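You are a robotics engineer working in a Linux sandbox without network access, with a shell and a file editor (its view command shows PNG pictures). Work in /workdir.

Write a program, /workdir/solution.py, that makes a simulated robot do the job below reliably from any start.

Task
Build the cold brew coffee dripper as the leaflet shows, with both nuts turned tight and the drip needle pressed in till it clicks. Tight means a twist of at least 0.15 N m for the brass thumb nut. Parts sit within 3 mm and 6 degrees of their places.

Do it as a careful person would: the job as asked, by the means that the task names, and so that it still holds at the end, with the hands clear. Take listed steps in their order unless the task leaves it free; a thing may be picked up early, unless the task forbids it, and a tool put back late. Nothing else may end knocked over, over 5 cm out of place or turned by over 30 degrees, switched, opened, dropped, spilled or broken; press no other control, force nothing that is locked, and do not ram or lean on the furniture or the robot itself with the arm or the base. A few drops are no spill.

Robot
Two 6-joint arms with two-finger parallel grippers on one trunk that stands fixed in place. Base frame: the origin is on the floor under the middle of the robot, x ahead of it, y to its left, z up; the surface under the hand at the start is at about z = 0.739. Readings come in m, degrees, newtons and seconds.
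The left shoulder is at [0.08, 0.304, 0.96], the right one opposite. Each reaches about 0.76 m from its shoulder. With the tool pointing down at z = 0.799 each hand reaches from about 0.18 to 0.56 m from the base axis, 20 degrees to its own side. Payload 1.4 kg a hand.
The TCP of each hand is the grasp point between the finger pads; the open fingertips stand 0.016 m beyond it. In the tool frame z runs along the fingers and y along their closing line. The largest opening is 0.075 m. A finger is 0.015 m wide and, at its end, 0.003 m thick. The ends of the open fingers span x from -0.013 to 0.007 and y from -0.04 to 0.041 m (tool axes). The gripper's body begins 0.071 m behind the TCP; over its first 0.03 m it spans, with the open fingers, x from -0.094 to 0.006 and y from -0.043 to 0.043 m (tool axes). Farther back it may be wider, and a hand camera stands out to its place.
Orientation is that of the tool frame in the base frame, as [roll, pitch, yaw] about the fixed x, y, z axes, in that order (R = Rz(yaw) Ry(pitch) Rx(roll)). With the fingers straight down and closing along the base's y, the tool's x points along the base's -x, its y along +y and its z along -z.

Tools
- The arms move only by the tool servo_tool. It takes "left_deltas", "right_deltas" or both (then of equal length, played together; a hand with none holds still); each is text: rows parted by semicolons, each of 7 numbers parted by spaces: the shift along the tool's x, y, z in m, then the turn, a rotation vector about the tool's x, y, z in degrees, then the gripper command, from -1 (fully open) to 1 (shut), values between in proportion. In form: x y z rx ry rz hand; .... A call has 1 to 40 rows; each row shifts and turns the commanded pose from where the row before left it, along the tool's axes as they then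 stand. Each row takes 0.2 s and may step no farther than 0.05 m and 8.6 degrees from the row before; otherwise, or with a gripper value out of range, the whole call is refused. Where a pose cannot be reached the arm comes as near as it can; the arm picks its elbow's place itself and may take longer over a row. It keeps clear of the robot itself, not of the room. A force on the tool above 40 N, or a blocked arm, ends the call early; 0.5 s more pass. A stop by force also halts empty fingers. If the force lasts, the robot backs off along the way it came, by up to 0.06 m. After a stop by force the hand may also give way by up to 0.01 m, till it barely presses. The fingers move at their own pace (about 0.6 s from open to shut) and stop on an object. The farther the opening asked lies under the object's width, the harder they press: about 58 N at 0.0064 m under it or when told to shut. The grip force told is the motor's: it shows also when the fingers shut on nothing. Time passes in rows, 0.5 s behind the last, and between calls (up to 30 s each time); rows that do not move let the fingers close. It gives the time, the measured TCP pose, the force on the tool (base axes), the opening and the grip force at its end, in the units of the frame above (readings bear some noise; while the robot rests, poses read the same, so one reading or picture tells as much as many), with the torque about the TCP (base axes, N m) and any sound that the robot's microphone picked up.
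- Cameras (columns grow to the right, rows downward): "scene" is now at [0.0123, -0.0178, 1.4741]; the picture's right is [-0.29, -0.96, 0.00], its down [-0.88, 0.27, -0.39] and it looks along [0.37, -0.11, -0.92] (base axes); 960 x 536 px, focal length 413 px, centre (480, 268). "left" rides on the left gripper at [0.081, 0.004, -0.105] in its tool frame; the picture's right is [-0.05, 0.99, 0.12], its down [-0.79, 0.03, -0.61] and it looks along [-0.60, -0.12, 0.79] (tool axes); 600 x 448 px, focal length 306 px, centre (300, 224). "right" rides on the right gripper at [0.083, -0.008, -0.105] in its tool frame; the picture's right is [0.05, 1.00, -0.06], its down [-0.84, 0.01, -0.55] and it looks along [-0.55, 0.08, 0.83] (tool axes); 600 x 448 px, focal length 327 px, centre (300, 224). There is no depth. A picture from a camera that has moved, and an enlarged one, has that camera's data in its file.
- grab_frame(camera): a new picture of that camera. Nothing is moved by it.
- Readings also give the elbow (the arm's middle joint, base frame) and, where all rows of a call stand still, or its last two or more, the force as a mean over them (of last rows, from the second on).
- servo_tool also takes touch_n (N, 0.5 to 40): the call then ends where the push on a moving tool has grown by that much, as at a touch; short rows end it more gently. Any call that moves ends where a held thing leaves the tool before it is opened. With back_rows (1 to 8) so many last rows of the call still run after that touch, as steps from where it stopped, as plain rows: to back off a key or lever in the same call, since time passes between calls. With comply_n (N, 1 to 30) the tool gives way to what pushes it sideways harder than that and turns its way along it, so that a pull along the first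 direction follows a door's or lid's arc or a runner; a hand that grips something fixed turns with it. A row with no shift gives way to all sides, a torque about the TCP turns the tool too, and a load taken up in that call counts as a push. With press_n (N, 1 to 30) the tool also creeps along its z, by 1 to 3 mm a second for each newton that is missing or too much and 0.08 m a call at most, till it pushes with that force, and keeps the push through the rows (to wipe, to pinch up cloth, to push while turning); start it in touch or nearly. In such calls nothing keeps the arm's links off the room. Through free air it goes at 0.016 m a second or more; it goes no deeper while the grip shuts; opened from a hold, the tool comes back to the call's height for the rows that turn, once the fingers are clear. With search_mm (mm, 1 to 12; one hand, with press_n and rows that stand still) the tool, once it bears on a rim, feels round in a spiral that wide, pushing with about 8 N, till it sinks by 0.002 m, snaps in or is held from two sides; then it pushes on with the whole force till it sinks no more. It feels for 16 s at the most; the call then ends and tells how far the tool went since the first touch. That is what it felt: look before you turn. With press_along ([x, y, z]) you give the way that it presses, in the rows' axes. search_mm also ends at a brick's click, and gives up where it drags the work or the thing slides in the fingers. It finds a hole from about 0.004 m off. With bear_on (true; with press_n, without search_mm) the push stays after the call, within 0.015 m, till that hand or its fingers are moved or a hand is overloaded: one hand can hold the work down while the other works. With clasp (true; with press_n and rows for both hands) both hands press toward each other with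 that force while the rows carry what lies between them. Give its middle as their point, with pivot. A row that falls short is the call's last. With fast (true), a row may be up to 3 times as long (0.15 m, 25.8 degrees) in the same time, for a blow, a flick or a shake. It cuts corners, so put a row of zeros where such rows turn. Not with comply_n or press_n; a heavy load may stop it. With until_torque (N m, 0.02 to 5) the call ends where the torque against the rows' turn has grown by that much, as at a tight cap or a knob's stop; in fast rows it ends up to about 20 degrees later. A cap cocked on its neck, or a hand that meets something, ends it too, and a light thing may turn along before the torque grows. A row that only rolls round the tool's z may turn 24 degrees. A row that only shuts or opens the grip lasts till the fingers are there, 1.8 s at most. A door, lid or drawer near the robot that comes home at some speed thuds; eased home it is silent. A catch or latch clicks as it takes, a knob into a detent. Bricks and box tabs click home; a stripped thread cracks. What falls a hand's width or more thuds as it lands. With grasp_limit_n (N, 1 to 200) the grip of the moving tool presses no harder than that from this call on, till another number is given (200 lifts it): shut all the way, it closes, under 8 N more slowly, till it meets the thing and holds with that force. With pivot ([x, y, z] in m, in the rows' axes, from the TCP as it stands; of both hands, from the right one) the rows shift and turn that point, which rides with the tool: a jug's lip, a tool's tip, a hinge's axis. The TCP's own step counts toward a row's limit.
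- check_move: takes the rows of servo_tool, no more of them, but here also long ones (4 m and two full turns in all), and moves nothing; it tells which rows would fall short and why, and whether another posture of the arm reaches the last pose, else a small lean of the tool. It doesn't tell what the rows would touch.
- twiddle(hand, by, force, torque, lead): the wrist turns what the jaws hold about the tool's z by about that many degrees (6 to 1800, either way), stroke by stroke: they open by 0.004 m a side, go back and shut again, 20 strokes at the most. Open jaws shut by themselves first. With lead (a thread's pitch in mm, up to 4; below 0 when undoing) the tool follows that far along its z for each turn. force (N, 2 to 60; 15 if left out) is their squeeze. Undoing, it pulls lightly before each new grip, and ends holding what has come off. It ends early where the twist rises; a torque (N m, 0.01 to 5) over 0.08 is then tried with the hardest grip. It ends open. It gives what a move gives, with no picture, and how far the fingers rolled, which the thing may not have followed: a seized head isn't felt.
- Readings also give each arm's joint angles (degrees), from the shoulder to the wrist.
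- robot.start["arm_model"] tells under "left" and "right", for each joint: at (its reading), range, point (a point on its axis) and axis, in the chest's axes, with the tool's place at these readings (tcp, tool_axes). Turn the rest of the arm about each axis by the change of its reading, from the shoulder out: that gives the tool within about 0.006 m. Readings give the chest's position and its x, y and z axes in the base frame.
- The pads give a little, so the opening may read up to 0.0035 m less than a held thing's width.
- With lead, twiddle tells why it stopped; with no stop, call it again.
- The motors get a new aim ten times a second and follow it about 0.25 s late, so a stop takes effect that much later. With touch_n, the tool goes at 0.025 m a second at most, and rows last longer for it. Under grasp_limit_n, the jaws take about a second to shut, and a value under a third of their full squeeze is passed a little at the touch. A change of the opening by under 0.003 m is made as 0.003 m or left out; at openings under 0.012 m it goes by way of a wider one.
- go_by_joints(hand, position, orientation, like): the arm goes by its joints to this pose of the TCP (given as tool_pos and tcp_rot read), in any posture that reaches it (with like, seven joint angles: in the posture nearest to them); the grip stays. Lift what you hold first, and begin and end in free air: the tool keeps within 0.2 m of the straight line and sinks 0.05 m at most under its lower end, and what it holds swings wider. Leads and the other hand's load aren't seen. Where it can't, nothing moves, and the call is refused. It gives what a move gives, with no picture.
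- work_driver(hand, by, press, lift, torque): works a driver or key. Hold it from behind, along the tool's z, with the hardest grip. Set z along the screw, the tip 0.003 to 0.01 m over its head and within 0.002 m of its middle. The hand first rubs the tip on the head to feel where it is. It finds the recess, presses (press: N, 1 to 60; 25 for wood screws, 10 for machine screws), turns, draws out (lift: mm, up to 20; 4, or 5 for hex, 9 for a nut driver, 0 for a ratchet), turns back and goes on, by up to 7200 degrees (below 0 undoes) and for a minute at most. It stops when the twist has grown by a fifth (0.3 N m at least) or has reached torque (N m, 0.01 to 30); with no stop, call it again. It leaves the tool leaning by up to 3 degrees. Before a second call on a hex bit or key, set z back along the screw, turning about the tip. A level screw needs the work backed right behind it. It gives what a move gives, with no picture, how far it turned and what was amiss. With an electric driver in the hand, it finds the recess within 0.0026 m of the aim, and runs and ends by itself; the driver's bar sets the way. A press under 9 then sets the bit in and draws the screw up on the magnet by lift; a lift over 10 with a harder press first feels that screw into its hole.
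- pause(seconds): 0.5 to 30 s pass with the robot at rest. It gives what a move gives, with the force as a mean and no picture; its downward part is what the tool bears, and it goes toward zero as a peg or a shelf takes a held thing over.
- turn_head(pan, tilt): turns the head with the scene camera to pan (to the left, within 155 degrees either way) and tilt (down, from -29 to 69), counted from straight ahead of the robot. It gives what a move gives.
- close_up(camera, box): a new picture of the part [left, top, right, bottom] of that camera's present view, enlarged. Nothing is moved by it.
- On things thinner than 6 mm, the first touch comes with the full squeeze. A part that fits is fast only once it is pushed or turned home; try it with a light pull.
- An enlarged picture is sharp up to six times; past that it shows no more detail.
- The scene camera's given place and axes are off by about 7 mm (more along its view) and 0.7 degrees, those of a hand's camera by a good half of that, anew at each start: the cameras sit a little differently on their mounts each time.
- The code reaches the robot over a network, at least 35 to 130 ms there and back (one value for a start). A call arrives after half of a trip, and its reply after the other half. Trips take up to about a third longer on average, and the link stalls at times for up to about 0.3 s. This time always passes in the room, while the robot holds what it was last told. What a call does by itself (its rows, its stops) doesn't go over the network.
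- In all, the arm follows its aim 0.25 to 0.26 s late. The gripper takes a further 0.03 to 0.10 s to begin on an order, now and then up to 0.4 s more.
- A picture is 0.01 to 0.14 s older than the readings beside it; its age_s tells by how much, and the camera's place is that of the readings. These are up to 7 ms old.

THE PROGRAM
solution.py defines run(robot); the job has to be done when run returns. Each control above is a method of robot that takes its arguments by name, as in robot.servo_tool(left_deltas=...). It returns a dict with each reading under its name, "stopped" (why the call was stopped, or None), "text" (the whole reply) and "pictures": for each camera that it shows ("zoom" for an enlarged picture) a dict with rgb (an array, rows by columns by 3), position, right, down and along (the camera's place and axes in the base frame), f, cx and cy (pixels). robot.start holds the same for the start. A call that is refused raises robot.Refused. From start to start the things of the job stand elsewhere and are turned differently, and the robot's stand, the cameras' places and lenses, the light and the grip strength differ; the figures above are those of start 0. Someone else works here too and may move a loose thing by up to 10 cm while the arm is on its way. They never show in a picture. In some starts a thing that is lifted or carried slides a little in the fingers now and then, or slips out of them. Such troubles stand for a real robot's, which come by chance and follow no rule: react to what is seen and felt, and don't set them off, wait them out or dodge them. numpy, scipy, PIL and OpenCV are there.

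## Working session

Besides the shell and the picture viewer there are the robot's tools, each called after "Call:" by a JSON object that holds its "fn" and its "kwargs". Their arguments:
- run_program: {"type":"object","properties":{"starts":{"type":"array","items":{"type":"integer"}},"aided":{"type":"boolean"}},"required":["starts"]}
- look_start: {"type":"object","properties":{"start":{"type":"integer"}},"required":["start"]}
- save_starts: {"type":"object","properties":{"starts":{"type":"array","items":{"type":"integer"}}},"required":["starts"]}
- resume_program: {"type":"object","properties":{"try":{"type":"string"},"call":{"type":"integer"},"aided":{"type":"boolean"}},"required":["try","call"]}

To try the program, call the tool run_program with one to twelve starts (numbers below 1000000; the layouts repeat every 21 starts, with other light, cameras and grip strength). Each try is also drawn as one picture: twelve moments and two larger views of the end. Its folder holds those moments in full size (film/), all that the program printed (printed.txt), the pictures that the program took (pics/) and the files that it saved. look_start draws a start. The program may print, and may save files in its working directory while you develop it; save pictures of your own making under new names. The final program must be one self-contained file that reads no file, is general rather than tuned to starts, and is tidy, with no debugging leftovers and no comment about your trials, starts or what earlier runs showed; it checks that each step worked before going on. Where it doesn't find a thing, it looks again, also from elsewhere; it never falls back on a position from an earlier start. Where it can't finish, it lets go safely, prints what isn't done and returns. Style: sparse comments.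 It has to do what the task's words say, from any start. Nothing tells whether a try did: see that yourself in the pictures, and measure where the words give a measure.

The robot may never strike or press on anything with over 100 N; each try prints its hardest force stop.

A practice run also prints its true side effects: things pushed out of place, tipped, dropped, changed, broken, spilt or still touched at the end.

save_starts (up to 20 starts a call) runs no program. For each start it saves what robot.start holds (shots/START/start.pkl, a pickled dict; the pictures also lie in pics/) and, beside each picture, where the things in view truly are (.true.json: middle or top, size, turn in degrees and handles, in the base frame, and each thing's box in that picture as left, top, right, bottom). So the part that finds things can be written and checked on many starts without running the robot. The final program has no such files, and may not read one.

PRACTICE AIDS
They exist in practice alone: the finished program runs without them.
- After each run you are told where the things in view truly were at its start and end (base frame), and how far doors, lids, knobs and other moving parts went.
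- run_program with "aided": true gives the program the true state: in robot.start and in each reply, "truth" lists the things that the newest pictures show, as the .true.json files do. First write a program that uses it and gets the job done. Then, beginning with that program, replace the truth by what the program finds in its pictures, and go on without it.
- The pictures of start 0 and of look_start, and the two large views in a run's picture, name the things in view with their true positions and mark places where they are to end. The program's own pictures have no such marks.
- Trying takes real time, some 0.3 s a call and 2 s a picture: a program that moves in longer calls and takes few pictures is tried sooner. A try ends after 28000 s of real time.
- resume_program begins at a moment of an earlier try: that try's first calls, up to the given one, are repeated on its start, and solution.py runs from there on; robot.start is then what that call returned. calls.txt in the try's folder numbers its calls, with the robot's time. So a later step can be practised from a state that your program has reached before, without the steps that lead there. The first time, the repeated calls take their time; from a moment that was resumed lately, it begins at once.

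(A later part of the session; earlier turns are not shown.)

```bash
cd /workdir && cat src/a_geom.py src/b_kin.py src/c_body.py src/dev.py
```

```text
from collections import namedtuple
from contextlib import contextmanager, suppress
from copy import copy
from functools import cached_property, lru_cache, partial
from itertools import combinations, islice, product

import cv2
import numpy as np
from scipy.spatial import ConvexHull

UP = np.array([0.0, 0.0, 1.0])
DEG = np.pi / 180
MM = 0.001


# ---------------------------------------------------------------- geometry

def unit(v):
    return v / (np.linalg.norm(v, axis=-1, keepdims=True) + 1e-12)


def norm(v):
    return float(np.linalg.norm(v))


def rot(vec):
    return cv2.Rodrigues(np.asarray(vec, float))[0]


def rotvec(R):
    w = np.array([R[2, 1] - R[1, 2], R[0, 2] - R[2, 0], R[1, 0] - R[0, 1]]) / 2
    sin, cos = norm(w), (np.trace(R) - 1) / 2
    if cos < -0.99:
        return cv2.Rodrigues(np.ascontiguousarray(R))[0].ravel()
    return w * (np.arctan2(sin, cos) / sin if sin > 1e-9 else 1.0)


def about(k, a):
    i, j = (k + 1) % 3, (k + 2) % 3
    R = np.zeros(np.shape(a) + (3, 3))
    R[..., k, k], R[..., i, i], R[..., j, i] = 1, np.cos(a), np.sin(a)
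    R[..., j, j], R[..., i, j] = R[..., i, i], -R[..., j, i]
    return R


rx, ry, rz = (partial(about, k) for k in range(3))


def frame(p=(0, 0, 0), R=np.eye(3)):
    p = np.asarray(p, float)
    T = np.zeros((p.shape[:-1] or R.shape[:-2]) + (4, 4))
    T[..., :3, :3], T[..., :3, 3], T[..., 3, 3] = R, p, 1
    return T


def inv(T):
    return frame(-T[:3, :3].T @ T[:3, 3], T[:3, :3].T)


def apply(T, P):
    return np.asarray(P, float) @ T[:3, :3].T + T[:3, 3]


def shifted(T, d):
    return frame(T[..., :3, 3] + d, T[..., :3, :3])


def raised(T, h):
    return shifted(T, UP * h)


def blend(A, B, t):
    turn = rotvec(A[:3, :3].T @ B[:3, :3])
    return frame(A[:3, 3] + t * (B[:3, 3] - A[:3, 3]), A[:3, :3] @ rot(t * turn))


def gap_between(A, B):
    return norm(A[:3, 3] - B[:3, 3]), norm(rotvec(A[:3, :3].T @ B[:3, :3]))


def wrap(a, period=2 * np.pi):
    return (a + period / 2) % period - period / 2


def yaw_of(T):
    return float(np.arctan2(T[1, 0], T[0, 0]))


def tilt_of(T):
    return float(np.arccos(np.clip(T[2, 2], -1, 1)))


def heading(a):
    return np.array([np.cos(a), np.sin(a), 0.0])


def twist(v):
    return frame(v[:3], rot(v[3:6]))


def scaled(s):
    return np.diag([s, s, s, 1.0])


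def note(*a):  # DEV
    import dev  # DEV
    dev.note(*a)  # DEV
from a_geom import *


# ---------------------------------------------------------------- kinematics

SIDE = {'left': 1, 'right': -1}
TOOL_DOWN = np.diag([-1.0, 1.0, -1.0])
WRIST_TO_TCP = np.array([0.044, 0.0, 0.1663])
UPPER_ARM, FOREARM, FOREARM_RISE = 0.264, np.hypot(0.245, 0.06), np.arctan2(0.06, 0.245)
JOINT_LOW = np.array([-140, -88, 15, -88, -88, -118]) * DEG
JOINT_HIGH = np.array([140, 118, 175, 88, 88, 118]) * DEG


def shoulder(hand):
    return np.array([0.06, 0.3 * SIDE[hand], 0.96])


def bearing(hand, p):
    d = np.asarray(p)[:2] - shoulder(hand)[:2]
    return float(np.arctan2(d[1], d[0]))


def tool_axes(yaw, lean):
    """Fingers leaning from straight down toward the heading `yaw`, closing line level."""
    return rz(yaw) @ ry(-lean) @ TOOL_DOWN


def chain(hand, q):
    """Tool pose, and a point on and the direction of each joint's axis; q may be a stack of postures."""
    q = np.moveaxis(q, -1, 0)
    Z = rz(q[0])
    lift = shoulder(hand) + 0.02 * Z[..., 0]
    elbow = lift + UPPER_ARM * (Z @ ry(q[1]))[..., 2]
    bend = elbow + Z @ ry(q[1] + q[2] - np.pi / 2) @ (0.245, 0, 0.06)
    B = Z @ ry(q[1] + q[2] + q[3] - np.pi)
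    wrist = bend - 0.074 * B[..., 2]
    R = B @ rx(q[4]) @ rz(q[5]) @ TOOL_DOWN
    points = np.stack([lift - 0.02 * Z[..., 0], lift, elbow, bend, wrist, wrist], -2)
    axes = np.stack([Z[..., 2], Z[..., 1], Z[..., 1], Z[..., 1], B[..., 0], -R[..., 2]], -2)
    return frame(wrist + R @ WRIST_TO_TCP, R), points, axes


def forward(hand, q):
    return chain(hand, q)[0]


def inverse(hand, T):
    """Elbow-up joint angles; out of reach, they lie beyond the joints' ends."""
    R = T[..., :3, :3]
    x, y, z = np.moveaxis(T[..., :3, 3] - R @ WRIST_TO_TCP - shoulder(hand), -1, 0)
    q1 = np.arctan2(y, x)
    M = rz(-q1) @ R @ TOOL_DOWN
    pitch = np.arctan2(M[..., 0, 2], M[..., 2, 2])
    q5 = -np.arcsin(np.clip(M[..., 1, 2], -1, 1))
    q6 = np.arctan2(M[..., 1, 0], M[..., 1, 1])
    out = np.hypot(x, y) - 0.02 + 0.074 * np.sin(pitch)
    up = z + 0.074 * np.cos(pitch)
    cos = (out ** 2 + up ** 2 - UPPER_ARM ** 2 - FOREARM ** 2) / (2 * UPPER_ARM * FOREARM)
    fold = np.arccos(np.clip(cos, -1, 1))
    q2 = np.arctan2(out, up) - np.arctan2(FOREARM * np.sin(fold), UPPER_ARM + FOREARM * np.cos(fold))
    q3 = fold + FOREARM_RISE
    return np.stack([q1, q2, q3, pitch + np.pi - q2 - q3, q5, q6], -1)


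def leeway(q, beyond=0.0):
    """How far the joints are from their ends; a nearly straight elbow counts threefold."""
    return np.min(np.minimum((q + beyond - JOINT_LOW) / (1, 1, 3, 1, 1, 1), JOINT_HIGH + beyond - q), -1)
from c_shapes import *


# ---------------------------------------------------------------- the robot's own body

OPEN, EMPTY = 0.075, 0.5 * MM
TIPS, PADS = np.array([0, 0, 0.016]), np.array([-0.003, 0, 0.008])
FINGER_FRONT = 5.3
# Sections of a finger in mm: z, x of its back edge, y of its inner and of its outer face.
FINGER = np.array([(16, -7, 0, 3.2), (2, -19.3, 0, 5.8), (-10, -30.2, 0.3, 8), (-21.6, -40.8, 1, 12.5),
                   (-39.7, -60, 2.2, 19.7), (-54, -96, 3.2, 24.5), (-64, -96, 3.5, 24.5)])
FINGER_LINES = [((5.3, 3.4, 15.2), (5.4, 7.9, -10.2), 14), ((5.4, 7.9, -10.2), (6.1, 22.8, -47.5), 16),
                ((-7.7, 0.4, 14.8), (-16.7, 0.3, 4.8), 4), ((-16.7, 0.3, 4.8), (-44.4, 2.2, -25.5), 16),
                ((5.5, 0.6, 16.3), (5.6, 1.8, 16.4), 3), ((4, 3.8, -52.8), (-12, 3.8, -52.8), 6)]
CROSSBAR = ((7.3, -30, -63.9), (6.1, -15, -62.6), 8)


def finger_shape(side):
    def section(z, back, inner, outer):
        return [(x, side * y, z) for x in (FINGER_FRONT + 0.7, back - 0.7) for y in (inner - 0.3, outer + 0.7)]
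    return Shape(*[Solid(section(*FINGER[a]) + section(*FINGER[b])) for a, b in ((0, 2), (2, 4), (4, 5), (5, 6))])


def finger_outline(hand, gap):
    """The edges of both fingers that the hand's own camera sees."""
    lines = []
    for side in (-1, 1):
        for a, b, count in FINGER_LINES + [CROSSBAR] * (side == SIDE[hand]):
            lines.append((*[(x, side * (y + gap / 2 / MM), z) for x, y, z in (a, b)], count))
    return Shape(Solid(CARRIAGE.corners / MM - (0, 0, 10), lines))


FINGERS = {side: finger_shape(side) for side in (-1, 1)}
CARRIAGE = Shape(Solid([(x, y, z) for x in (-94, 6) for y in (-62, 62) for z in (-92, -63)]))


@lru_cache(None)
def hand_balls(gap_mm):
    """Centres and radii of balls that fill the gripper, in the tool frame."""
    balls = []
    for z in (15, 11, 6, 0, -7, -15, -24, -34, -44, -55):
        back, inner, outer = (np.interp(-z, -FINGER[:, 0], FINGER[:, k]) for k in (1, 2, 3))
        r = (outer - inner) / 2
        for x in np.linspace(FINGER_FRONT - r, back + r, 2 + int((FINGER_FRONT - back - 2 * r) / max(6, 1.3 * r))):
            balls += [(x, side * (gap_mm / 2 + inner + r), z, r) for side in (-1, 1)]
    balls += [(x, y, -78, 16) for x in (-80, -56, -32, -8) for y in (-36, -12, 12, 36)]
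    balls += [(-44, 0, z, 31) for z in (-110, -140, -170, -195)] + [(-70, 0, -102, 22)]
    return np.array(balls) * MM


FINGER_BALLS, LINK_BALLS = len(hand_balls(0)) - 21, 12


def camera_balls(mount):
    """Balls that fill a hand camera and its stalk, in the tool frame."""
    housing = mount[:3, 3] - 0.028 * mount[:3, 2]
    stalk = np.linspace((-0.012, 0, -0.127), housing, 10)[:-1]
    return np.vstack([np.c_[stalk, np.full(len(stalk), 0.008)], np.r_[housing, 0.02]])


def with_radii(centres, radii):
    return np.concatenate([centres, np.broadcast_to(radii, centres.shape[:-1])[..., None]], -1)


def link_balls(points, axes):
    """Balls that fill the wrist, the forearm and the upper arm."""
    lift, elbow, bend, wrist = np.moveaxis(points, -2, 0)[1:5]
    centres = np.stack([wrist + 0.06 * axes[..., 4, :], (bend + wrist) / 2 + 0.04 * axes[..., 4, :],
                        *np.linspace(bend, elbow, 7), *np.linspace(elbow, lift, 6)[1:4]], -2)
    return with_radii(centres, np.r_[0.038, 0.04, np.full(10, 0.046)])


def moved_balls(T, balls):
    return with_radii(balls[:, :3] @ np.swapaxes(T[..., :3, :3], -1, -2) + T[..., None, :3, 3], balls[:, 3])
import sys, time, os, pickle, re, numpy as np, cv2
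np.set_printoptions(precision=2,suppress=True,linewidth=220)
TIME={};LIMIT=3000;BEAT=time.time();OUT=None;REC=None;N=0;STOP=99;T0=time.time()
def note(*a):
    global OUT
    if OUT is None: OUT=open('say.txt','w')
    print('%d/%.0f/%.0f'%(REC.n,REC.t,time.time()-T0) if REC else '',*[('%.3g'%x if isinstance(x,float) else re.sub(r'\[ +','[',re.sub(' +',' ',str(x))) if isinstance(x,np.ndarray) else x) for x in a],file=OUT,flush=True)
class Done(BaseException): pass
def watchdog():
    import faulthandler
    while time.time()-BEAT<240 and time.time()-T0<LIMIT: time.sleep(2)
    faulthandler.dump_traceback(open('hang.txt','w'));os._exit(3)
class Rec:
    def __init__(s, robot):
        global REC
        s._r=robot; s.start=robot.start; s.Refused=robot.Refused; s.n=0; s.t=robot.start.get('time_s',0); s.f=open('log.pkl','wb'); s.last=robot.start;REC=s;s.truth={}
        s._put('start',{},robot.start)
        import threading;threading.Thread(target=watchdog,daemon=True).start()
    def _put(s,name,kw,r):
        global BEAT;BEAT=time.time()
        d={k:v for k,v in r.items() if k!='pictures'};d['real']=time.time()-T0;d['took']=dict(TIME)
        d['pictures']={c:{k:v for k,v in p.items() if k!='rgb'} for c,p in r['pictures'].items()}
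        pickle.dump((s.n,name,kw,d),s.f); s.f.flush()
        if r.get('truth'): s.truth=r['truth']
    def __getattr__(s,name):
        def call(**kw):
            t0=time.time();r=getattr(s._r,name)(**kw);TIME[name]=TIME.get(name,0)+time.time()-t0;s.n+=1; s._put(name,kw,r);s.t=r.get('time_s',s.t)
            if 'left_tool_pos' in r: s.last=r
            if r.get('stopped'): note('STOP',r['stopped'][:110])
            for l in r['text'].splitlines():
                if re.search('sound|heard|click|thud|crack',l): note('SOUND',l[:150])
            return r
        return call
def sighted(job,pictures,things,tried,fit):
    global N
    w=job.world;x=w.outcome(fit);t=things[0];N+=1
    arm=w.arms.get(pictures[0].camera)
    from a_geom import inv,apply
    rel=lambda x: t.pose(x)[:3,3]-(arm.pose(x)[:3,3] if arm else 0)
    note('    sight#%d'%N,','.join(t.kind for t in things),' '.join('%.2f'%r[0] for r in tried),' '.join('%.2f/%d'%fit.support(view=v) for v in range(len(pictures))),'z2 %.0f'%(fit.x@fit.x),'d',(rel(x)-rel(w.belief.x))*1000)
    ims=[]
    for v,p in enumerate(pictures):
        im=p.rgb.copy()
        for tr in fit.traces:
            if tr.view==v:
                for u,s in zip(tr.uv,tr.support): cv2.circle(im,tuple((u*8).round().astype(int).tolist()),6,(0,255,0) if s>.4 else (255,0,0),-1,cv2.LINE_AA,3)
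        ims.append(cv2.resize(im,None,fx=448/im.shape[0],fy=448/im.shape[0],interpolation=cv2.INTER_AREA))
    os.makedirs('ov',exist_ok=True);cv2.imwrite('ov_%03d.jpg'%N,np.hstack(ims)[...,::-1])
def checkpoint(job):
    r=job.robot;job.robot=None
    for v in job.views.values():
        for k in ('tones','hues','pyramid'): v.__dict__.pop(k,None)
    import gzip
    keep={k:v.rgb for k,v in job.views.items()};raw=job.raw;job.raw=None
    for v in job.views.values(): v.rgb=None
    pickle.dump(job,gzip.open('state_%d.pkl'%REC.n,'wb',1));job.robot=r;job.raw=raw
    for k,v in job.views.items(): v.rgb=keep[k]
    note('== checkpoint',len(job.built),'s %.4f table %.4f real %.0f'%(job.world.scale,job.world.table,time.time()-T0),'cpu %.0f'%time.process_time(),{k:round(v) for k,v in TIME.items()})
    truth(job)
    if len(job.built)>=STOP: raise Done
def truth(job):
    T=REC.truth if REC else [];b=[t for t in T if 'base' in t['name']]
    if b:
        b=b[0];s=b['size'][0]/.2;a=np.radians(b['yaw']);R=np.array([[np.cos(a),np.sin(a)],[-np.sin(a),np.cos(a)]])
        note('   truth s %.3f'%s,b['centre'],b['yaw'],*['%s %s %s t%.0f%s;'%(t['name'].split()[-1],(d*1000/s).round(),((np.array(t['foot_top_z'])-b['foot_top_z'][0])*1000/s).round(1),t.get('tilt',0),' y%.0f'%((t['yaw']-b['yaw']+45)%90-45) if 'post' in t['name'] or 'shelf' in t['name'] else '') for t in T[::-1] if t is not b and np.all(np.abs(d:=R@(np.array(t['centre'])-b['centre'])[:2])<(.1,.06))])
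def restore(f,robot=None):
    import gzip
    job=pickle.load(gzip.open(f,'rb'));job.robot=robot
    from c_shapes import SHAPES
    for t in job.world.things: t.shape=SHAPES[t.kind]
    for a in job.world.arms.values(): a.levers=a.levers_at(a.q)
    import j_choose;job.tower=j_choose.Tower(job.base)
    if REC: REC.n=int(f.split('_')[-1][:-4])
    return job
def final(job):
    note('== final',len(job.built),'real %.0f'%(time.time()-T0),'cpu %.0f'%time.process_time(),{k:round(v) for k,v in TIME.items()})
    if REC and not job.base.lost:
        import numpy as np
        p=job.close_up('scene',np.vstack([t.corners for t in [job.base]+job.built]));cv2.imwrite('final.jpg',p.rgb[...,::-1]);truth(job)
```

```bash
cd /workdir && cat src/k_build.py
```

```text
from j_choose import *


# ---------------------------------------------------------------- building

NUDGED, MOVED, RATTLED = spread(1.5, 0, 0, 1), spread(6, 0, 0, 4), spread(0.6, 0.2, 0.25, 0.7)
SWAYED, TIPPED = np.array([1.2, 1.2, 2.5]) * DEG, np.array([4, 3, 2.5]) * DEG
# How far a part may sit off in the fingers: across the pads, along the closing line and along its own axis.
PINCHED = np.array([1.2 * MM, 0.4 * MM, 1.2 * MM, 0.01, 0.02, 0.01])
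SLID = np.array([3 * MM, 0.3 * MM, 3 * MM, 0.02, 0.07, 0.02])


class NutTurner:
    """Runs a nut down its stud stroke by stroke, tightens it and sets the tower straight again."""

    def __init__(self, job, nut):
        self.job, self.nut, self.size = job, nut, MM * job.world.scale
        self.width = GRIPS['nut'][0] * self.size
        self.opening = self.width + 0.018
        holds = [hold for hold in styles('nut', job.world.scale)[0][1::2] if hold[2, 2] < -0.3]
        ways = [(arm, hold, self.swing(arm, hold)) for arm in job.arms for hold in holds]
        self.arm, self.hold, angles = max(ways, key=lambda way: len(way[2]) * way[1][2, 2] ** 2)
        if len(angles) < 8:
            raise Setback('no hand can turn the nut')
        self.first, self.last = angles[-1], angles[1]
        note('screw', self.arm.name, 'lean', np.arccos(-self.hold[2, 2]) / DEG, 'sweep', (self.first - self.last) / DEG)  # DEV

    def swing(self, arm, hold):
        """The widest stretch of turns about the upright through which the arm can hold the nut in this way."""
        bottom = self.job.seat[:3, 3] - UP * NUT_TRAVEL * self.size
        angles = bearing(arm.name, bottom) + np.arange(-120, 121, 4) * DEG
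        room, free = Room(self.job.world, arm, [self.nut], alone=True), True
        for rise in (0, 20 * MM):
            q = arm.posture(frame(bottom + UP * rise) @ frame(R=rz(angles)) @ hold)
            free &= (arm.leeway(q) > 2.5 * DEG) & (room.clearance(q, self.opening) > 1 * MM + rise / 4)
        return max(np.split(angles, np.flatnonzero(~free)), key=len)[1:]

    @property
    def height(self):
        """Of the nut over the shelf, in mm."""
        return self.job.offset(self.nut)[2] + NUT_TRAVEL

    def at(self, angle):
        lower = self.height - np.clip(self.height - 2.5, 0, NUT_TRAVEL)
        return frame(self.nut.position - UP * lower * self.size) @ frame(R=rz(angle)) @ self.hold

    @property
    def angle(self):
        middle = (self.first + self.last) / 2
        return middle + wrap(yaw_of(self.arm.tool(self.arm.aim) @ inv(self.hold)) - middle)

    def arc(self, end, pace):
        rows = np.arange(2 + int(abs((end - self.angle) / pace / self.hold[2, 2])))
        speed = np.minimum(np.minimum(rows, rows[::-1]) + 0.6, 2)
        return self.at(self.angle + (end - self.angle) * np.cumsum(speed) / speed.sum())

    def sweep(self, opening, pace, **options):
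        self.arm.follow(self.arm.posture(self.arc(self.last, pace)), opening, fast=True, **options)

    def reach_back(self):
        """Returns with the open fingers lifted, so that they don't drag on the shelf."""
        poses = self.arc(self.first, 18 * DEG)
        self.arm.follow(self.arm.posture(np.r_[raised(poses, 6 * MM), poses[-1:]]), self.opening, fast=True)

    def turn(self, angle, shift=0):
        T = self.arm.tool(self.arm.aim)
        axis = (T @ inv(self.hold))[:3, 3]
        self.arm.line(frame(axis + shift, rz(angle)) @ shifted(T, -axis), step=0.004)

    def look(self):
        self.nut.loosen(spread(0.2, 0.5, 0, 0))
        self.job.inspect(self.arm, self.nut, spread(0.7, 2, 0, 0))
        import dev; dev.truth(self.job)  # DEV
        if self.job.tower.leans:
            raise Setback('the dripper leans')

    def check_grip(self):
        if self.arm.gap < self.width - 3 * MM or self.arm.squeeze < 1:
            raise Setback("the nut isn't between the fingers")

    def run_down(self):
        """Strokes till the twist rises; the last ones are slow and light, to spare the thread."""
        turns = (self.first - self.last) / (2 * np.pi)
        for _ in range(int((max(self.height, 0) / PITCH + 3) / turns)):
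            before = self.height
            try:
                if before > 1.2:
                    self.sweep(self.width - 2.2 * MM, 17 * DEG, until_torque=0.16)
                else:
                    self.sweep(0, 9 * DEG, until_torque=0.12, grasp_limit_n=12)
            except Stopped:
                return
            note('  stroke', before, self.arm.torque, self.arm.gap / MM, self.arm.squeeze, (apply(self.arm.pose(), TIPS) - apply(self.at(self.last), TIPS)) / MM)  # DEV
            self.check_grip()
            self.nut.local = raised(self.nut.local, -min(PITCH * turns, before) * MM)
            self.reach_back()
            if before > 2.5 >= self.height:
                self.job.call('pause', seconds=0.5)
                self.look()
        raise Setback('the nut turns without getting tight')

    def tighten(self):
        self.arm.jaws(0, 30)
        self.check_grip()
        for k in range(20):
            self.turn(-1.2 * DEG)
            note('  tighten', self.arm.twisting, self.arm.torque, yaw_of(self.arm.read) / DEG)  # DEV
            if not (k - 9) * 0.025 < self.arm.twisting < TIGHT:
                break
        return self.arm.twisting >= TIGHT

    def misfit(self):
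        """The turn about the nut and the shift that would set the upper shelf squarely over the base."""
        job, shelf = self.job, [t for t in self.job.built if t.kind == 'shelf'][-1]
        job.tower.loosen(SWAYED * (0.4, 0.4, 1))
        shelf.loosen(RATTLED)
        job.look_at_dripper(self.arm)
        turn = wrap(yaw_of(job.base.pose()) - yaw_of(shelf.pose()), np.pi)
        along = job.base.pose()[:3, 0] * job.step.x * self.size
        shift = (job.base.position + along - shelf.position - rz(-turn) @ along) * (1, 1, 0)
        import dev; note('  misfit', turn / DEG, shift / MM)  # DEV
        return turn, shift

    def straighten(self):
        for _ in range(3):
            self.arm.ease()
            turn, shift = self.misfit()
            if abs(turn) < 0.8 * DEG and norm(shift) < 2 * MM:
                return
            self.turn(turn, shift * (norm(shift) > 2 * MM))
            note('  back', self.arm.twisting, self.arm.torque)  # DEV

    def run(self):
        job, arm = self.job, self.arm
        job.park(*set(job.arms) - {arm})
        job.go(arm, arm.posture(raised(self.at(self.first), 0.016)), self.opening)
        try:
            for _ in range(4):
                self.look()
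                arm.settle(self.at(self.first), 1.5 * MM)
                self.run_down()
                if self.tighten():
                    break
                arm.ease(self.opening)
                self.reach_back()
            else:
                raise Setback("the nut doesn't get tight")
            self.straighten()
        finally:
            arm.ease(self.opening)
            arm.line(raised(arm.tool(arm.aim), 0.018))
            job.confirm(arm, self.nut)
        self.misfit()  # DEV
        if self.height > 3:
            raise Setback('the nut has jammed over the shelf')


class Builder(Planner):
    @property
    def clicked(self):
        return 'click' in self.heard or 'snap' in self.heard

    def take_hold(self, thing, grasp):
        """Closes the fingers on the part, and returns the tool's pose in the part's frame."""
        arm, before = grasp.arm, thing.pose()
        hold, clear = inv(before) @ grasp.tool, inv(before) @ grasp.clear
        turning = spread(1, 1, 1, thing.kind in SYMMETRY or tilt_of(before) > 25 * DEG) > 0

        def give_up(why):
            if thing not in self.built:
                thing.lose()
            raise Astray(why)

        def look():
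            thing.loosen(NUDGED / 3 * turning)
            if not self.sight(self.pictures(arm, thing.corners), [thing], {thing: MOVED * turning}):
                give_up(f'the {thing.kind} is no longer where it was')
            if np.max(np.divide(gap_between(before, thing.pose()), (0.012, 6 * DEG))) > 1:
                raise Astray(f'the {thing.kind} has been moved')

        self.park(*set(self.arms) - {arm})
        self.go(arm, arm.posture(grasp.clear), grasp.opening)
        look()
        arm.line(thing.pose() @ clear)
        with arm.way_back():
            if arm.posture(grasp.tool)[2] < STRETCHED:
                arm.line(thing.pose() @ blend(clear, hold, 0.5))
                look()
            arm.settle(thing.pose() @ hold, 1.4 * MM, 0.007 * unit((grasp.clear - grasp.tool)[:3, 3]))
            gap = arm.jaws(0)
            note(' gap', gap / MM, grasp.width / MM, (inv(thing.pose() @ hold) @ arm.pose())[:3, 3] / MM)  # DEV
            if abs(gap + MM - grasp.width) > 4 * MM or gap < EMPTY:
                arm.jaws(grasp.opening)
                give_up(f'the fingers missed the {thing.kind}')
        return squared(hold)

    def let_go(self, grasp):
        grasp.arm.ease(grasp.opening)
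        grasp.arm.line(shifted(grasp.arm.tool(grasp.arm.aim), (grasp.clear - grasp.tool)[:3, 3]))

    def pick(self, thing, grasp):
        arm, hold = grasp.arm, self.take_hold(thing, grasp)
        thing.put(arm, inv(hold), PINCHED, frame(apply(hold, (0, 0, 0.012)), np.c_[np.cross(hold[:3, 1], UP), hold[:3, 1], UP]))
        arm.load = thing
        arm.line(raised(arm.tool(arm.aim), grasp.rise), step=0.008)

    def set_upright(self, thing, grasp):
        hold = self.take_hold(thing, grasp)
        try:
            grasp.arm.line(thing.nominal() @ hold, step=0.002)
            self.tower.straighten()
        finally:
            self.let_go(grasp)
        self.look_at_dripper(grasp.arm)

    def holding(self, grasp, T):
        """The tool pose, near the planned one, that has the held part at T or turned to an equal pose."""
        thing = grasp.arm.load
        in_hand = inv(grasp.arm.pose()) @ thing.pose()
        yaw = yaw_of(inv(T) @ grasp.tool @ in_hand)
        if thing.kind in SYMMETRY:
            yaw -= wrap(yaw, SYMMETRY[thing.kind])
        return T @ frame(R=rz(yaw)) @ inv(in_hand)

    def look_at_tower(self, pictures):
        others = [t for t in self.built if t.kind not in (*GLASS, 'filter', 'nut') and t not in self.mates]
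        others = sorted(others, key=lambda t: -t.corners[:, 2].max() - 0.03 * (t.kind == 'shelf'))[:4]
        things = list(dict.fromkeys(self.mates + others + [self.base]))
        doubts = [dict.fromkeys(things, k * RATTLED) | {self.base: shift, self.tower: sway}
                  for k, shift, sway in ((1, NUDGED, SWAYED / 4), (2, MOVED, SWAYED), (3, NUDGED, TIPPED))]
        return self.sight(pictures, things, *doubts)

    def look_at_dripper(self, *arms):
        corners = np.vstack([t.corners for t in [self.base] + self.built])
        self.look_at_tower([self.close_up(camera, corners) for camera in [arm.name for arm in arms] + ['scene']])
        import dev; dev.truth(self); note('  sway', *[self.world.belief.x[t.own] / spread(1, 1, 1, 1) for t in self.tower.parts if t.kind == 'shelf'])  # DEV

    def look_at_load(self, pictures, thing):
        if not self.sight(pictures, [thing], {thing: SLID}, {thing: 3 * SLID}, least=0.45):
            raise Setback(f"the {thing.kind} isn't seen in the fingers")

    def look_at_work(self, arm):
        thing, entry = arm.load, raised(self.seat, self.step.snug * MM)
        pictures = self.pictures(arm, np.vstack([thing.corners, apply(entry, 1.2 * thing.shape.corners * (1, 1, -0.2)),
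                                                 apply(entry, SHAPES['lid'].corners * (1.6, 1.6, -1.6))]))
        if not self.look_at_tower(pictures):
            raise Astray("the dripper isn't where it was")
        if self.tower.leans:
            raise Setback('the dripper leans')
        self.look_at_load(pictures, thing)

    def inspect(self, arm, thing, *doubts):
        """Whether a part that has been let go is seen about where it belongs."""
        self.base.loosen(NUDGED / 5)
        pictures = self.pictures(arm, np.vstack([t.corners for t in [thing] + self.mates]))
        self.look_at_tower(pictures)
        seen = self.sight(pictures, [thing], *[{thing: doubt} for doubt in doubts], least=0.45)
        note('  seated', seen, self.offset(thing), tilt_of(thing.pose()) / DEG)  # DEV
        return seen

    def sits(self, thing):
        if thing.kind == 'needle':
            return self.clicked
        foot = apply(thing.place(), thing.shape.corners * (1, 1, 0))
        return norm(self.offset(thing)[:2]) < 5 and foot[:, 2].max() - self.seat[2, 3] < 4.5 * MM

    def insert(self, grasp):
        """Lines the held part up over its seat and lowers it till it is home."""
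        arm, thing, step, size = grasp.arm, grasp.arm.load, self.step, MM * self.world.scale
        offset = partial(self.offset, thing)

        def over(height, aside=0):
            return shifted(self.holding(grasp, raised(self.seat, height * size)), aside)

        def line_up(aside):
            for k in range(4):
                arm.stroke(over(step.snug + 4.5, aside))
                self.look_at_work(arm)
                note('  lined up', offset(), gap_between(over(0), arm.pose())[1] / DEG)  # DEV
                if max(norm(offset()[:2] - aside[:2] / MM), gap_between(over(0), arm.pose())[1] / (0.7 * DEG)) < 1 + k / 4:
                    return
                arm.learn()

        def lower(aside):
            for height in (*np.arange(step.snug - 3.5, 1, -7), *[-1.5] * (step.kind != 'needle')):
                arm.line(over(height, aside), step=0.002)
                note('  down', height, offset(), arm.force)  # DEV
                if offset()[2] > height + 2.8 or norm(offset()[:2] - aside[:2] / MM) > 3.5:
                    break
            return offset()[2] < min(step.snug - 2, 8)

        def home():
            return self.clicked if step.kind == 'needle' else offset()[2] < 2.5

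        def push_home():
            """Pushes ever harder till the needle clicks, or gently till another part is down."""
            for _ in range({'needle': 12, 'shelf': 1}.get(step.kind, 3)):
                if home() or norm(offset()[:2]) > 8 or abs(arm.force[2]) > HARDEST_PUSH:
                    break
                arm.press(over(offset()[2] - 1), self.seat[:3, 3], 4)
                note('  pressed', offset(), arm.force, arm.trim / DEG)  # DEV
            return home()

        self.look_at_work(arm)
        if np.max(np.divide(gap_between(over(0), grasp.tool), (0.015, 5 * DEG))) > 1:
            raise Setback(f'the {thing.kind} has shifted in the fingers')
        arm.line(over(max(offset()[2], step.entry + 8)))
        with arm.way_back():
            for attempt in range(6):
                aside = 1.3 * MM * (attempt > 1) * heading(2.4 * (attempt + self.setbacks))
                line_up(aside)
                self.heard = ''
                if lower(aside) and push_home():
                    return
                arm.ease()
            raise Setback(f"the {thing.kind} doesn't go into its place")

    def set_down(self, grasp):
        arm, thing = grasp.arm, grasp.arm.load
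        with suppress(Setback):
            self.look_at_load(self.pictures(arm, thing.corners), thing)
        with arm.way_back():
            arm.line(*[self.holding(grasp, raised(grasp.part, height)) for height in (0.008, -0.001)], step=0.004)

    def leave(self, arm, T, home):
        """Has the arm's load stand at T, turned about its own axis as it was held."""
        thing, arm.load = arm.load, None
        T = T @ frame(R=rz(yaw_of(inv(T) @ thing.pose())))
        if home:
            local = inv(self.base.pose()) @ T
            thing.put(self.base, frame(local[:3, 3] / self.world.scale, local[:3, :3]), spread(0.4, 0.4, 0.2, 1))
        else:
            thing.lay(T, spread(2, 0, 0, 1))

    def deliver(self, grasp):
        arm, thing = grasp.arm, grasp.arm.load
        self.go(arm, arm.posture(raised(grasp.tool, grasp.rise)))
        (self.insert if grasp.home else self.set_down)(grasp)
        self.leave(arm, self.seat if grasp.home else grasp.part, grasp.home)
        self.let_go(grasp)
        if grasp.home:
            self.confirm(arm, thing)

    def confirm(self, arm, thing):
        """A part that was felt going home but doesn't show there counts as in its seat unless the table shows it."""
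        if self.inspect(arm, thing, spread(1.5, 2.5, 2, 2), spread(3, 7, 6, 4)):
            return
        local = thing.local
        self.park(*self.arms)
        thing.lose()
        Finder(self.world, self.mosaic()).review()
        if thing.lost:
            thing.put(self.base, local, 2 * RATTLED)

    def advance(self):
        """Takes the next action of the present step."""
        things = [t for t in self.world.all(self.step.kind) if t not in self.built]
        there = [t for t in things if t.parent is self.base]
        loaded = [arm for arm in self.arms if arm.load]
        if self.base.lost or all(t.lost for t in things):
            raise Astray(f"the {'base' if self.base.lost else self.step.kind} isn't to be seen")
        if self.tower.leans:
            self.park(*self.arms)
            self.look_at_dripper()
        righting = self.tower.leans and self.plan_righting()
        if righting:
            self.set_upright(*righting)
        elif loaded:
            self.deliver(self.plan_leaving(loaded[0], 2.5 * self.setbacks))
        elif there and self.sits(there[0]):
            if self.step.kind == 'nut':
                NutTurner(self, there[0]).run()
            self.built.append(there[0])
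        else:
            self.fetch(there or [t for t in things if not t.lost])

    def fetch(self, things):
        plan = self.plan({t: self.takings(t) for t in things}, self.stops(things[0]))
        plan = plan or self.plan_pinch(things[0]) or self.plan_room(things[0])
        if not plan:
            raise Setback(f'the {self.step.kind} is out of reach')
        thing, taking, leaving = plan
        self.pick(thing, taking)
        self.deliver(leaving)

    def recover(self, setback):
        """Finds out how things stand after a setback."""
        self.call('pause', seconds=1)
        for arm in self.arms:
            thing = arm.load
            if thing and arm.gap < EMPTY:
                fell_in = thing.kind == self.step.kind and norm(self.offset(thing)[:2]) < 12
                self.leave(arm, self.seat, True)
                if not (fell_in and self.inspect(arm, thing, spread(1.5, 2.5, 2, 2), spread(4, 12, 10, 4))):
                    thing.lose()
        if isinstance(setback, Astray) or not any(arm.load for arm in self.arms):
            self.search()
        if isinstance(setback, Astray) and not self.base.lost:
            self.look_at_dripper()

    def do_step(self):
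        step, setback, self.setbacks, self.heard = self.step, None, 0, ''
        import dev; dev.checkpoint(self)  # DEV
        for _ in range(16):
            try:
                if setback:
                    self.recover(setback)
                    setback = None
                self.advance()
            except Setback as error:
                note('SETBACK', repr(error))  # DEV
                setback, self.setbacks = error, self.setbacks + 1
            if step in STEPS[:len(self.built)]:
                return
        raise setback or Setback(f"the {step.kind} doesn't get to its place")

    def stand_back(self):
        """Puts down whatever is held and takes both hands away from the work."""
        for arm in self.arms * 2:
            with suppress(Setback):
                if arm.load:
                    self.deliver(self.plan_leaving(arm, 100))
                self.park(arm)


def run(robot):
    import dev; robot = dev.Rec(robot)  # DEV
    job = Builder(robot)
    try:
        job.survey()
        for _ in STEPS:
            job.do_step()
        print('The dripper is built.')
    except Setback as setback:
        print(f'Stopped, as {setback}. Not done:', ', '.join(step.kind for step in STEPS[len(job.built):]))
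    job.stand_back()
    import dev; dev.final(job)  # DEV
```

```bash
cd /workdir && cat src/h_arm.py src/i_sight.py
```

```text
from g_plan import *


# ---------------------------------------------------------------- moving

class Setback(Exception):
    """A step didn't go as planned and has to be begun again."""


class Stopped(Setback):
    """The robot ended a move early."""


class Astray(Setback):
    """A thing isn't where it was thought to be."""


class Arm(Limb):
    """Moves by true poses, which it turns into the poses that have to be commanded."""

    FRICTION = np.array([0.05, 0.3, 0.12, 0.45, 0.45, 0.48]) * DEG
    LAG = np.array([0, 0, 0, 0.45, 0.45, 0.45])
    STIFFNESS = np.array([400, 400, 400, 10, 10, 10])

    def connect(self, call):
        self.call, self.opening, self.load = call, OPEN, None
        self.command = self.read
        self.relax()

    def relax(self):
        """Takes the place where the arm has got to as the place where it is meant to be."""
        self.meant, self.sense, self.trim = self.q, np.zeros(6), np.zeros(6)

    @property
    def aim(self):
        """The true posture that the present command stands for."""
        return self.meant + self.error(self.levers_at(self.meant))

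    @property
    def parked(self):
        a = SIDE[self.name] * 65 * DEG
        return inverse(self.name, frame(shoulder(self.name) + 0.25 * heading(a) + UP * 0.05, tool_axes(a, 0)))

    def send(self, commands, **options):
        """Each command is a pose or a new opening of the fingers."""
        rows, now, stride = [], self.command, np.array([0.048, 8.3 * DEG]) * (3 if options.get('fast') else 1)
        for T in commands:
            if np.isscalar(T):
                self.opening, T = T, now
            last, count = now, 1 + int(np.max(gap_between(now, T) / stride))
            for k in range(count):
                D = inv(now) @ blend(last, T, (k + 1) / count)
                shift, turn = D[:3, 3].round(4), (rotvec(D[:3, :3]) / DEG).round(2)
                now = now @ frame(shift, rot(turn * DEG))
                rows.append((' '.join(f'{value:.4f}' for value in (*shift, *turn, 1 - 2 * self.opening / OPEN)), now))
        for k in range(0, len(rows), 40):
            texts, poses = zip(*rows[k:k + 40])
            reply = self.call('servo_tool', **{self.name + '_deltas': '; '.join(texts)}, **options)
            self.command = poses[-1]
            if reply['stopped']:
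                self.stay(reply)
                raise Stopped(reply['stopped'])

    def stay(self, reply):
        """After a stop, makes the place where the arm stands its command again."""
        self.command = self.read
        self.relax()
        position, orientation, like = (reply[self.name + key] for key in ('_tool_pos', '_tcp_rot', '_joint angles'))
        with suppress(Setback):
            self.call('go_by_joints', hand=self.name, position=position, orientation=orientation, like=like)

    def follow(self, postures, opening=None, **options):
        """Goes through these true postures, one in each row, with each joint's command ahead by its friction and lag."""
        aims = []
        for q in self.angles_to_read(np.array(postures)):
            self.sense, self.meant = np.clip(self.sense + (q - self.meant) / (0.25 * DEG), -1, 1), q
            aims.append(q + self.sense * self.FRICTION + self.trim)
        aims += self.LAG * np.diff(aims, axis=0, append=aims[-1:])
        self.send([opening] * (opening is not None) + list(forward(self.name, np.clip(aims, JOINT_LOW, JOINT_HIGH))), **options)

    def travel(self, path):
        postures = []
        for a, b in zip(path, path[1:]):
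            stretch = self.subdivide(np.array([a, b]), 0.032 if self.load else 0.042, 7.5 * DEG)
            postures += [(2 * a + stretch[1]) / 3, *(stretch[1:-1]), (stretch[-2] + 2 * b) / 3, b]
        self.trim = np.zeros(6)
        self.follow(postures + postures[-1:])

    def straight(self, start, *poses, step):
        """Postures from pose to pose, at most `step` apart."""
        way = []
        for A, B in zip((start,) + poses, poses):
            count = 1 + int(np.max(np.divide(gap_between(A, B), (step, 6 * DEG))))
            way += [blend(A, B, (k + 1) / count) for k in range(count)]
        return list(self.posture(np.array(way)))

    def line(self, *poses, step=0.012, **options):
        postures = self.straight(self.tool(self.aim), *poses, step=step)
        self.follow(postures + postures[-1:], **options)

    def stroke(self, T, run_up=0.007 * UP):
        """Comes to T with every joint from one side. What that misses by repeats, and is allowed for from then on."""
        start = self.posture(shifted(T, run_up)) + np.array([0.35, 0, 0, 0, -0.7, 0.7]) * DEG
        postures = self.straight(self.tool(self.aim), self.tool(start), step=0.01)
        self.follow(postures + list(start + np.outer((0, 0.35, 0.65, 0.87, 1, 1), self.posture(T) - start)))

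    def learn(self):
        self.trim = np.clip(self.trim + 0.8 * (self.meant - self.q), -1.5 * DEG, 1.5 * DEG)

    def settle(self, T, within, run_up=0.007 * UP):
        for k in range(4):
            self.stroke(T, run_up)
            miss = apply(self.pose(), TIPS) - apply(T, TIPS)
            note('   settle', miss / MM, gap_between(T, self.pose())[1] / DEG, self.trim / DEG)  # DEV
            if norm(miss) < within * (1 + k / 3):
                return
            if norm(miss) > 6 * MM:
                raise Setback("something is in the hand's way")
            self.learn()

    @contextmanager
    def way_back(self):
        """If the work inside fails, takes the hand straight back to where that began."""
        start = self.tool(self.aim)
        try:
            yield
        except Setback:
            with suppress(Setback):
                self.ease()
                self.line(start, step=0.008)
            raise

    def jaws(self, opening, squeeze=200):
        self.send([opening], grasp_limit_n=squeeze)
        return self.gap

    def ease(self, *opening):
        """Takes the strain out of the joints, so that the hand doesn't jump when the fingers open."""
        self.relax()
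        self.send([blend(self.command, self.read, 0.5), self.read, self.read, *opening])

    def wind_up(self, q, point):
        """How far the soft joints' commands must lead for each newton of straight downward push at a point."""
        _, points, axes = chain(self.name, q)
        return -np.cross(axes, point - points)[..., 2] / self.STIFFNESS

    def press(self, T, point, more):
        """Aims at T and pushes down on the point by so many newtons more."""
        q = self.posture(T)
        self.trim = self.trim + more * self.wind_up(q, point)
        self.trim[3:] += 0.5 * np.clip(self.meant - self.q, -DEG, DEG)[3:]
        self.follow([q] * 3)

    @property
    def twisting(self):
        """The clockwise torque that the wrist puts on what it holds, by how far it lags beyond its friction."""
        axes = chain(self.name, self.q)[2][4:, 2]
        return -axes @ ((self.meant + self.trim - self.q) * self.STIFFNESS)[4:] / (axes @ axes)
from h_arm import *


# ---------------------------------------------------------------- looking

LOOKOUTS = np.array([(4, 7, 91, 81, 0, -9), (-8, -10, 107, 66, -12, -35), (-22, 49, 27, 72, 0, 0), (-46, 1, 97, 78, 3, 41)])


class Observer:
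    """Keeps the world's belief in step with what the cameras show."""

    def __init__(self, robot):
        self.robot, self.world = robot, World(robot.start, Arm)
        self.arms = list(self.world.arms.values())
        self.views = {name: Picture(data, name) for name, data in robot.start['pictures'].items()}
        self.heard, self.setbacks = '', 0
        for arm in self.arms:
            arm.connect(self.call)

    def call(self, tool, **arguments):
        try:
            reply = getattr(self.robot, tool)(**arguments)
        except self.robot.Refused as refusal:
            raise Setback(f'the robot refused {tool}: {refusal}') from refusal
        self.heard += str(reply.get('heard', ''))
        if 'left_tool_pos' in reply:
            for arm in self.arms:
                arm.take_readings(reply)
        return reply

    def whole(self, camera):
        self.raw = self.call('grab_frame', camera=camera)['pictures'][camera]
        self.views[camera] = Picture(self.raw, camera)
        return self.views[camera]

    def close_up(self, camera, points):
        """An enlarged picture of these points."""
        view, arm = self.views[camera], self.world.arms.get(camera)
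        P = apply(inv(arm.pose() @ arm.mount if arm else self.world.camera(view)), points)
        uv = np.clip(view.project(P), 0, view.size)
        half = view.size / 2 * np.clip(np.max((np.ptp(uv, axis=0) + 30) / view.size), 0.4 if arm else 0.2, 1)
        if half[0] > 0.42 * view.size[0]:
            return self.whole(camera)
        middle = np.clip((uv.min(0) + uv.max(0)) / 2, half, view.size - half)
        box = [float(value) for value in (*(middle - half), *(middle + half))]
        return Picture(self.call('close_up', camera=camera, box=box)['pictures']['zoom'], camera)

    def mosaic(self):
        """The whole table, from enlarged parts of the scene camera's view."""
        view = self.whole('scene')
        near = view.project(apply(inv(view.told), (0.16, 0, self.world.table)))[1]
        half, tiles = view.size / 6, []
        for row in (1, 2.85):
            for column in (-1.88, 0, 1.88):
                middle = np.clip((view.size[0] / 2 + column * half[0], near - row * half[1]), half, view.size - half)
                box = [float(value) for value in (*(middle - half), *(middle + half))]
                tiles.append(self.call('close_up', camera='scene', box=box)['pictures']['zoom'])
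        return Picture(stitch(self.raw, tiles), 'scene')

    def pictures(self, arm, points):
        """Close-ups from the arm's camera and, unless the points are hidden from it, from the scene camera."""
        scene = self.views['scene']
        seen = unhidden(apply(inv(self.world.camera(scene)), evenly(points, 60)), self.world.blockers(scene, self.world.things))
        return [self.close_up(camera, points) for camera in (arm.name, 'scene')[:1 + (seen.mean() > 0.1)]]

    def sight(self, pictures, things, *doubts, least=0.55):
        """Fits the things to the pictures; each doubt tells how far some things may have shifted."""
        world, tried = self.world, []
        before = world.belief.P.copy()
        for k, doubt in enumerate(({}, *doubts)):
            world.belief.P = before.copy()
            for thing, sigma in doubt.items():
                thing.loosen(sigma)
            fit = world.fit(pictures, things)
            expected = 8 + sum(len(t.support) * CLARITY.get(things[t.index].kind, 1) for t in fit.traces)
            tried.append((np.prod(fit.support()) / expected - 0.03 * k, fit, world.belief.P))
            if tried[-1][0] > 0.74 - 0.08 * k and fit.x @ fit.x < 12 + 20 * k:
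                break
        mark, fit, world.belief.P = max(tried, key=lambda row: row[0])
        import dev; dev.sighted(self, pictures, things, tried, fit)  # DEV
        if mark < least - 0.03 * min(self.setbacks, 5):
            world.belief.P = before
            return False
        world.accept(fit)
        return True

    def go(self, arm, goal, opening=None):
        """Takes the arm to a posture, round whatever is in the way."""
        gap = arm.gap if opening is None else max(arm.gap, opening)
        load = np.zeros((0, 4))
        if arm.load:
            load = with_radii(apply(inv(arm.pose()) @ arm.load.place(), evenly(arm.load.shape.skin, 90)), 1 * MM)
        path = Room(self.world, arm).route(arm.aim, goal, gap, load)
        if path is None:
            raise Setback('there is no free way for the arm')
        arm.opening = arm.opening if opening is None else opening
        arm.travel(path)

    def park(self, *arms):
        for arm in arms:
            if np.abs(arm.aim - arm.parked).max() > 0.2:
                self.go(arm, arm.parked, None if arm.load else OPEN)

    def look_around(self, arm, stray=0):
        """Looks over the table from several postures, which also tells the arm's joint errors."""
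        world, side = self.world, SIDE[arm.name]
        for q in LOOKOUTS * (side, 1, 1, 1, 1, side):
            q = (q + world.rng.normal(0, stray, 6) * (1, 0, 0, 0, 0, 1) - world.rng.uniform(0, stray) * np.eye(6)[3]) * DEG
            if arm.leeway(q) < 0 or Room(world, arm).clearance(q, OPEN) < 0.025:
                continue
            self.go(arm, q)
            picture = self.whole(arm.name)
            back = inv(world.camera(picture))
            seen = [t for t in world.known() if t.kind not in (*FITTINGS, *GLASS) and picture.shows(apply(back, t.middle), 25)]
            seen = sorted(seen, key=lambda t: -t.shape.reach / norm(apply(back, t.middle)))[:8]
            if seen:
                self.sight([picture], seen, {}, {})
            if len(world.known()) < len(world.things):
                Finder(world, picture).find_lost()
        self.park(arm)

    def survey(self):
        world = self.world
        for arm in self.arms:
            world.fit_fingers(self.views[arm.name])
            arm.travel([arm.aim, arm.parked])
        self.call('turn_head', pan=0, tilt=56)
        self.call('pause', seconds=0.5)
        finder = Finder(world, self.mosaic())
        finder.find_lost()
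        for arm in self.arms:
            self.look_around(arm)
        finder.find_lost(lenient=True)
        unseen = [t for t in world.things if t.lost and t.kind not in FITTINGS]
        for thing in unseen:
            thing.lose()
        if unseen:
            self.search()

    def search(self):
        """Looks over the table from the head and, while a part is missing, with the hands' cameras."""
        def missing():
            return {t.kind for t in self.world.things if t.lost and t.astray}

        self.park(*self.arms)
        finder = Finder(self.world, self.mosaic())
        finder.review()
        for arm in self.arms:
            if missing() and not arm.load:
                self.look_around(arm, min(6 * self.setbacks + 4, 22))
        finder.find_lost(lenient=True, kinds=missing())
```

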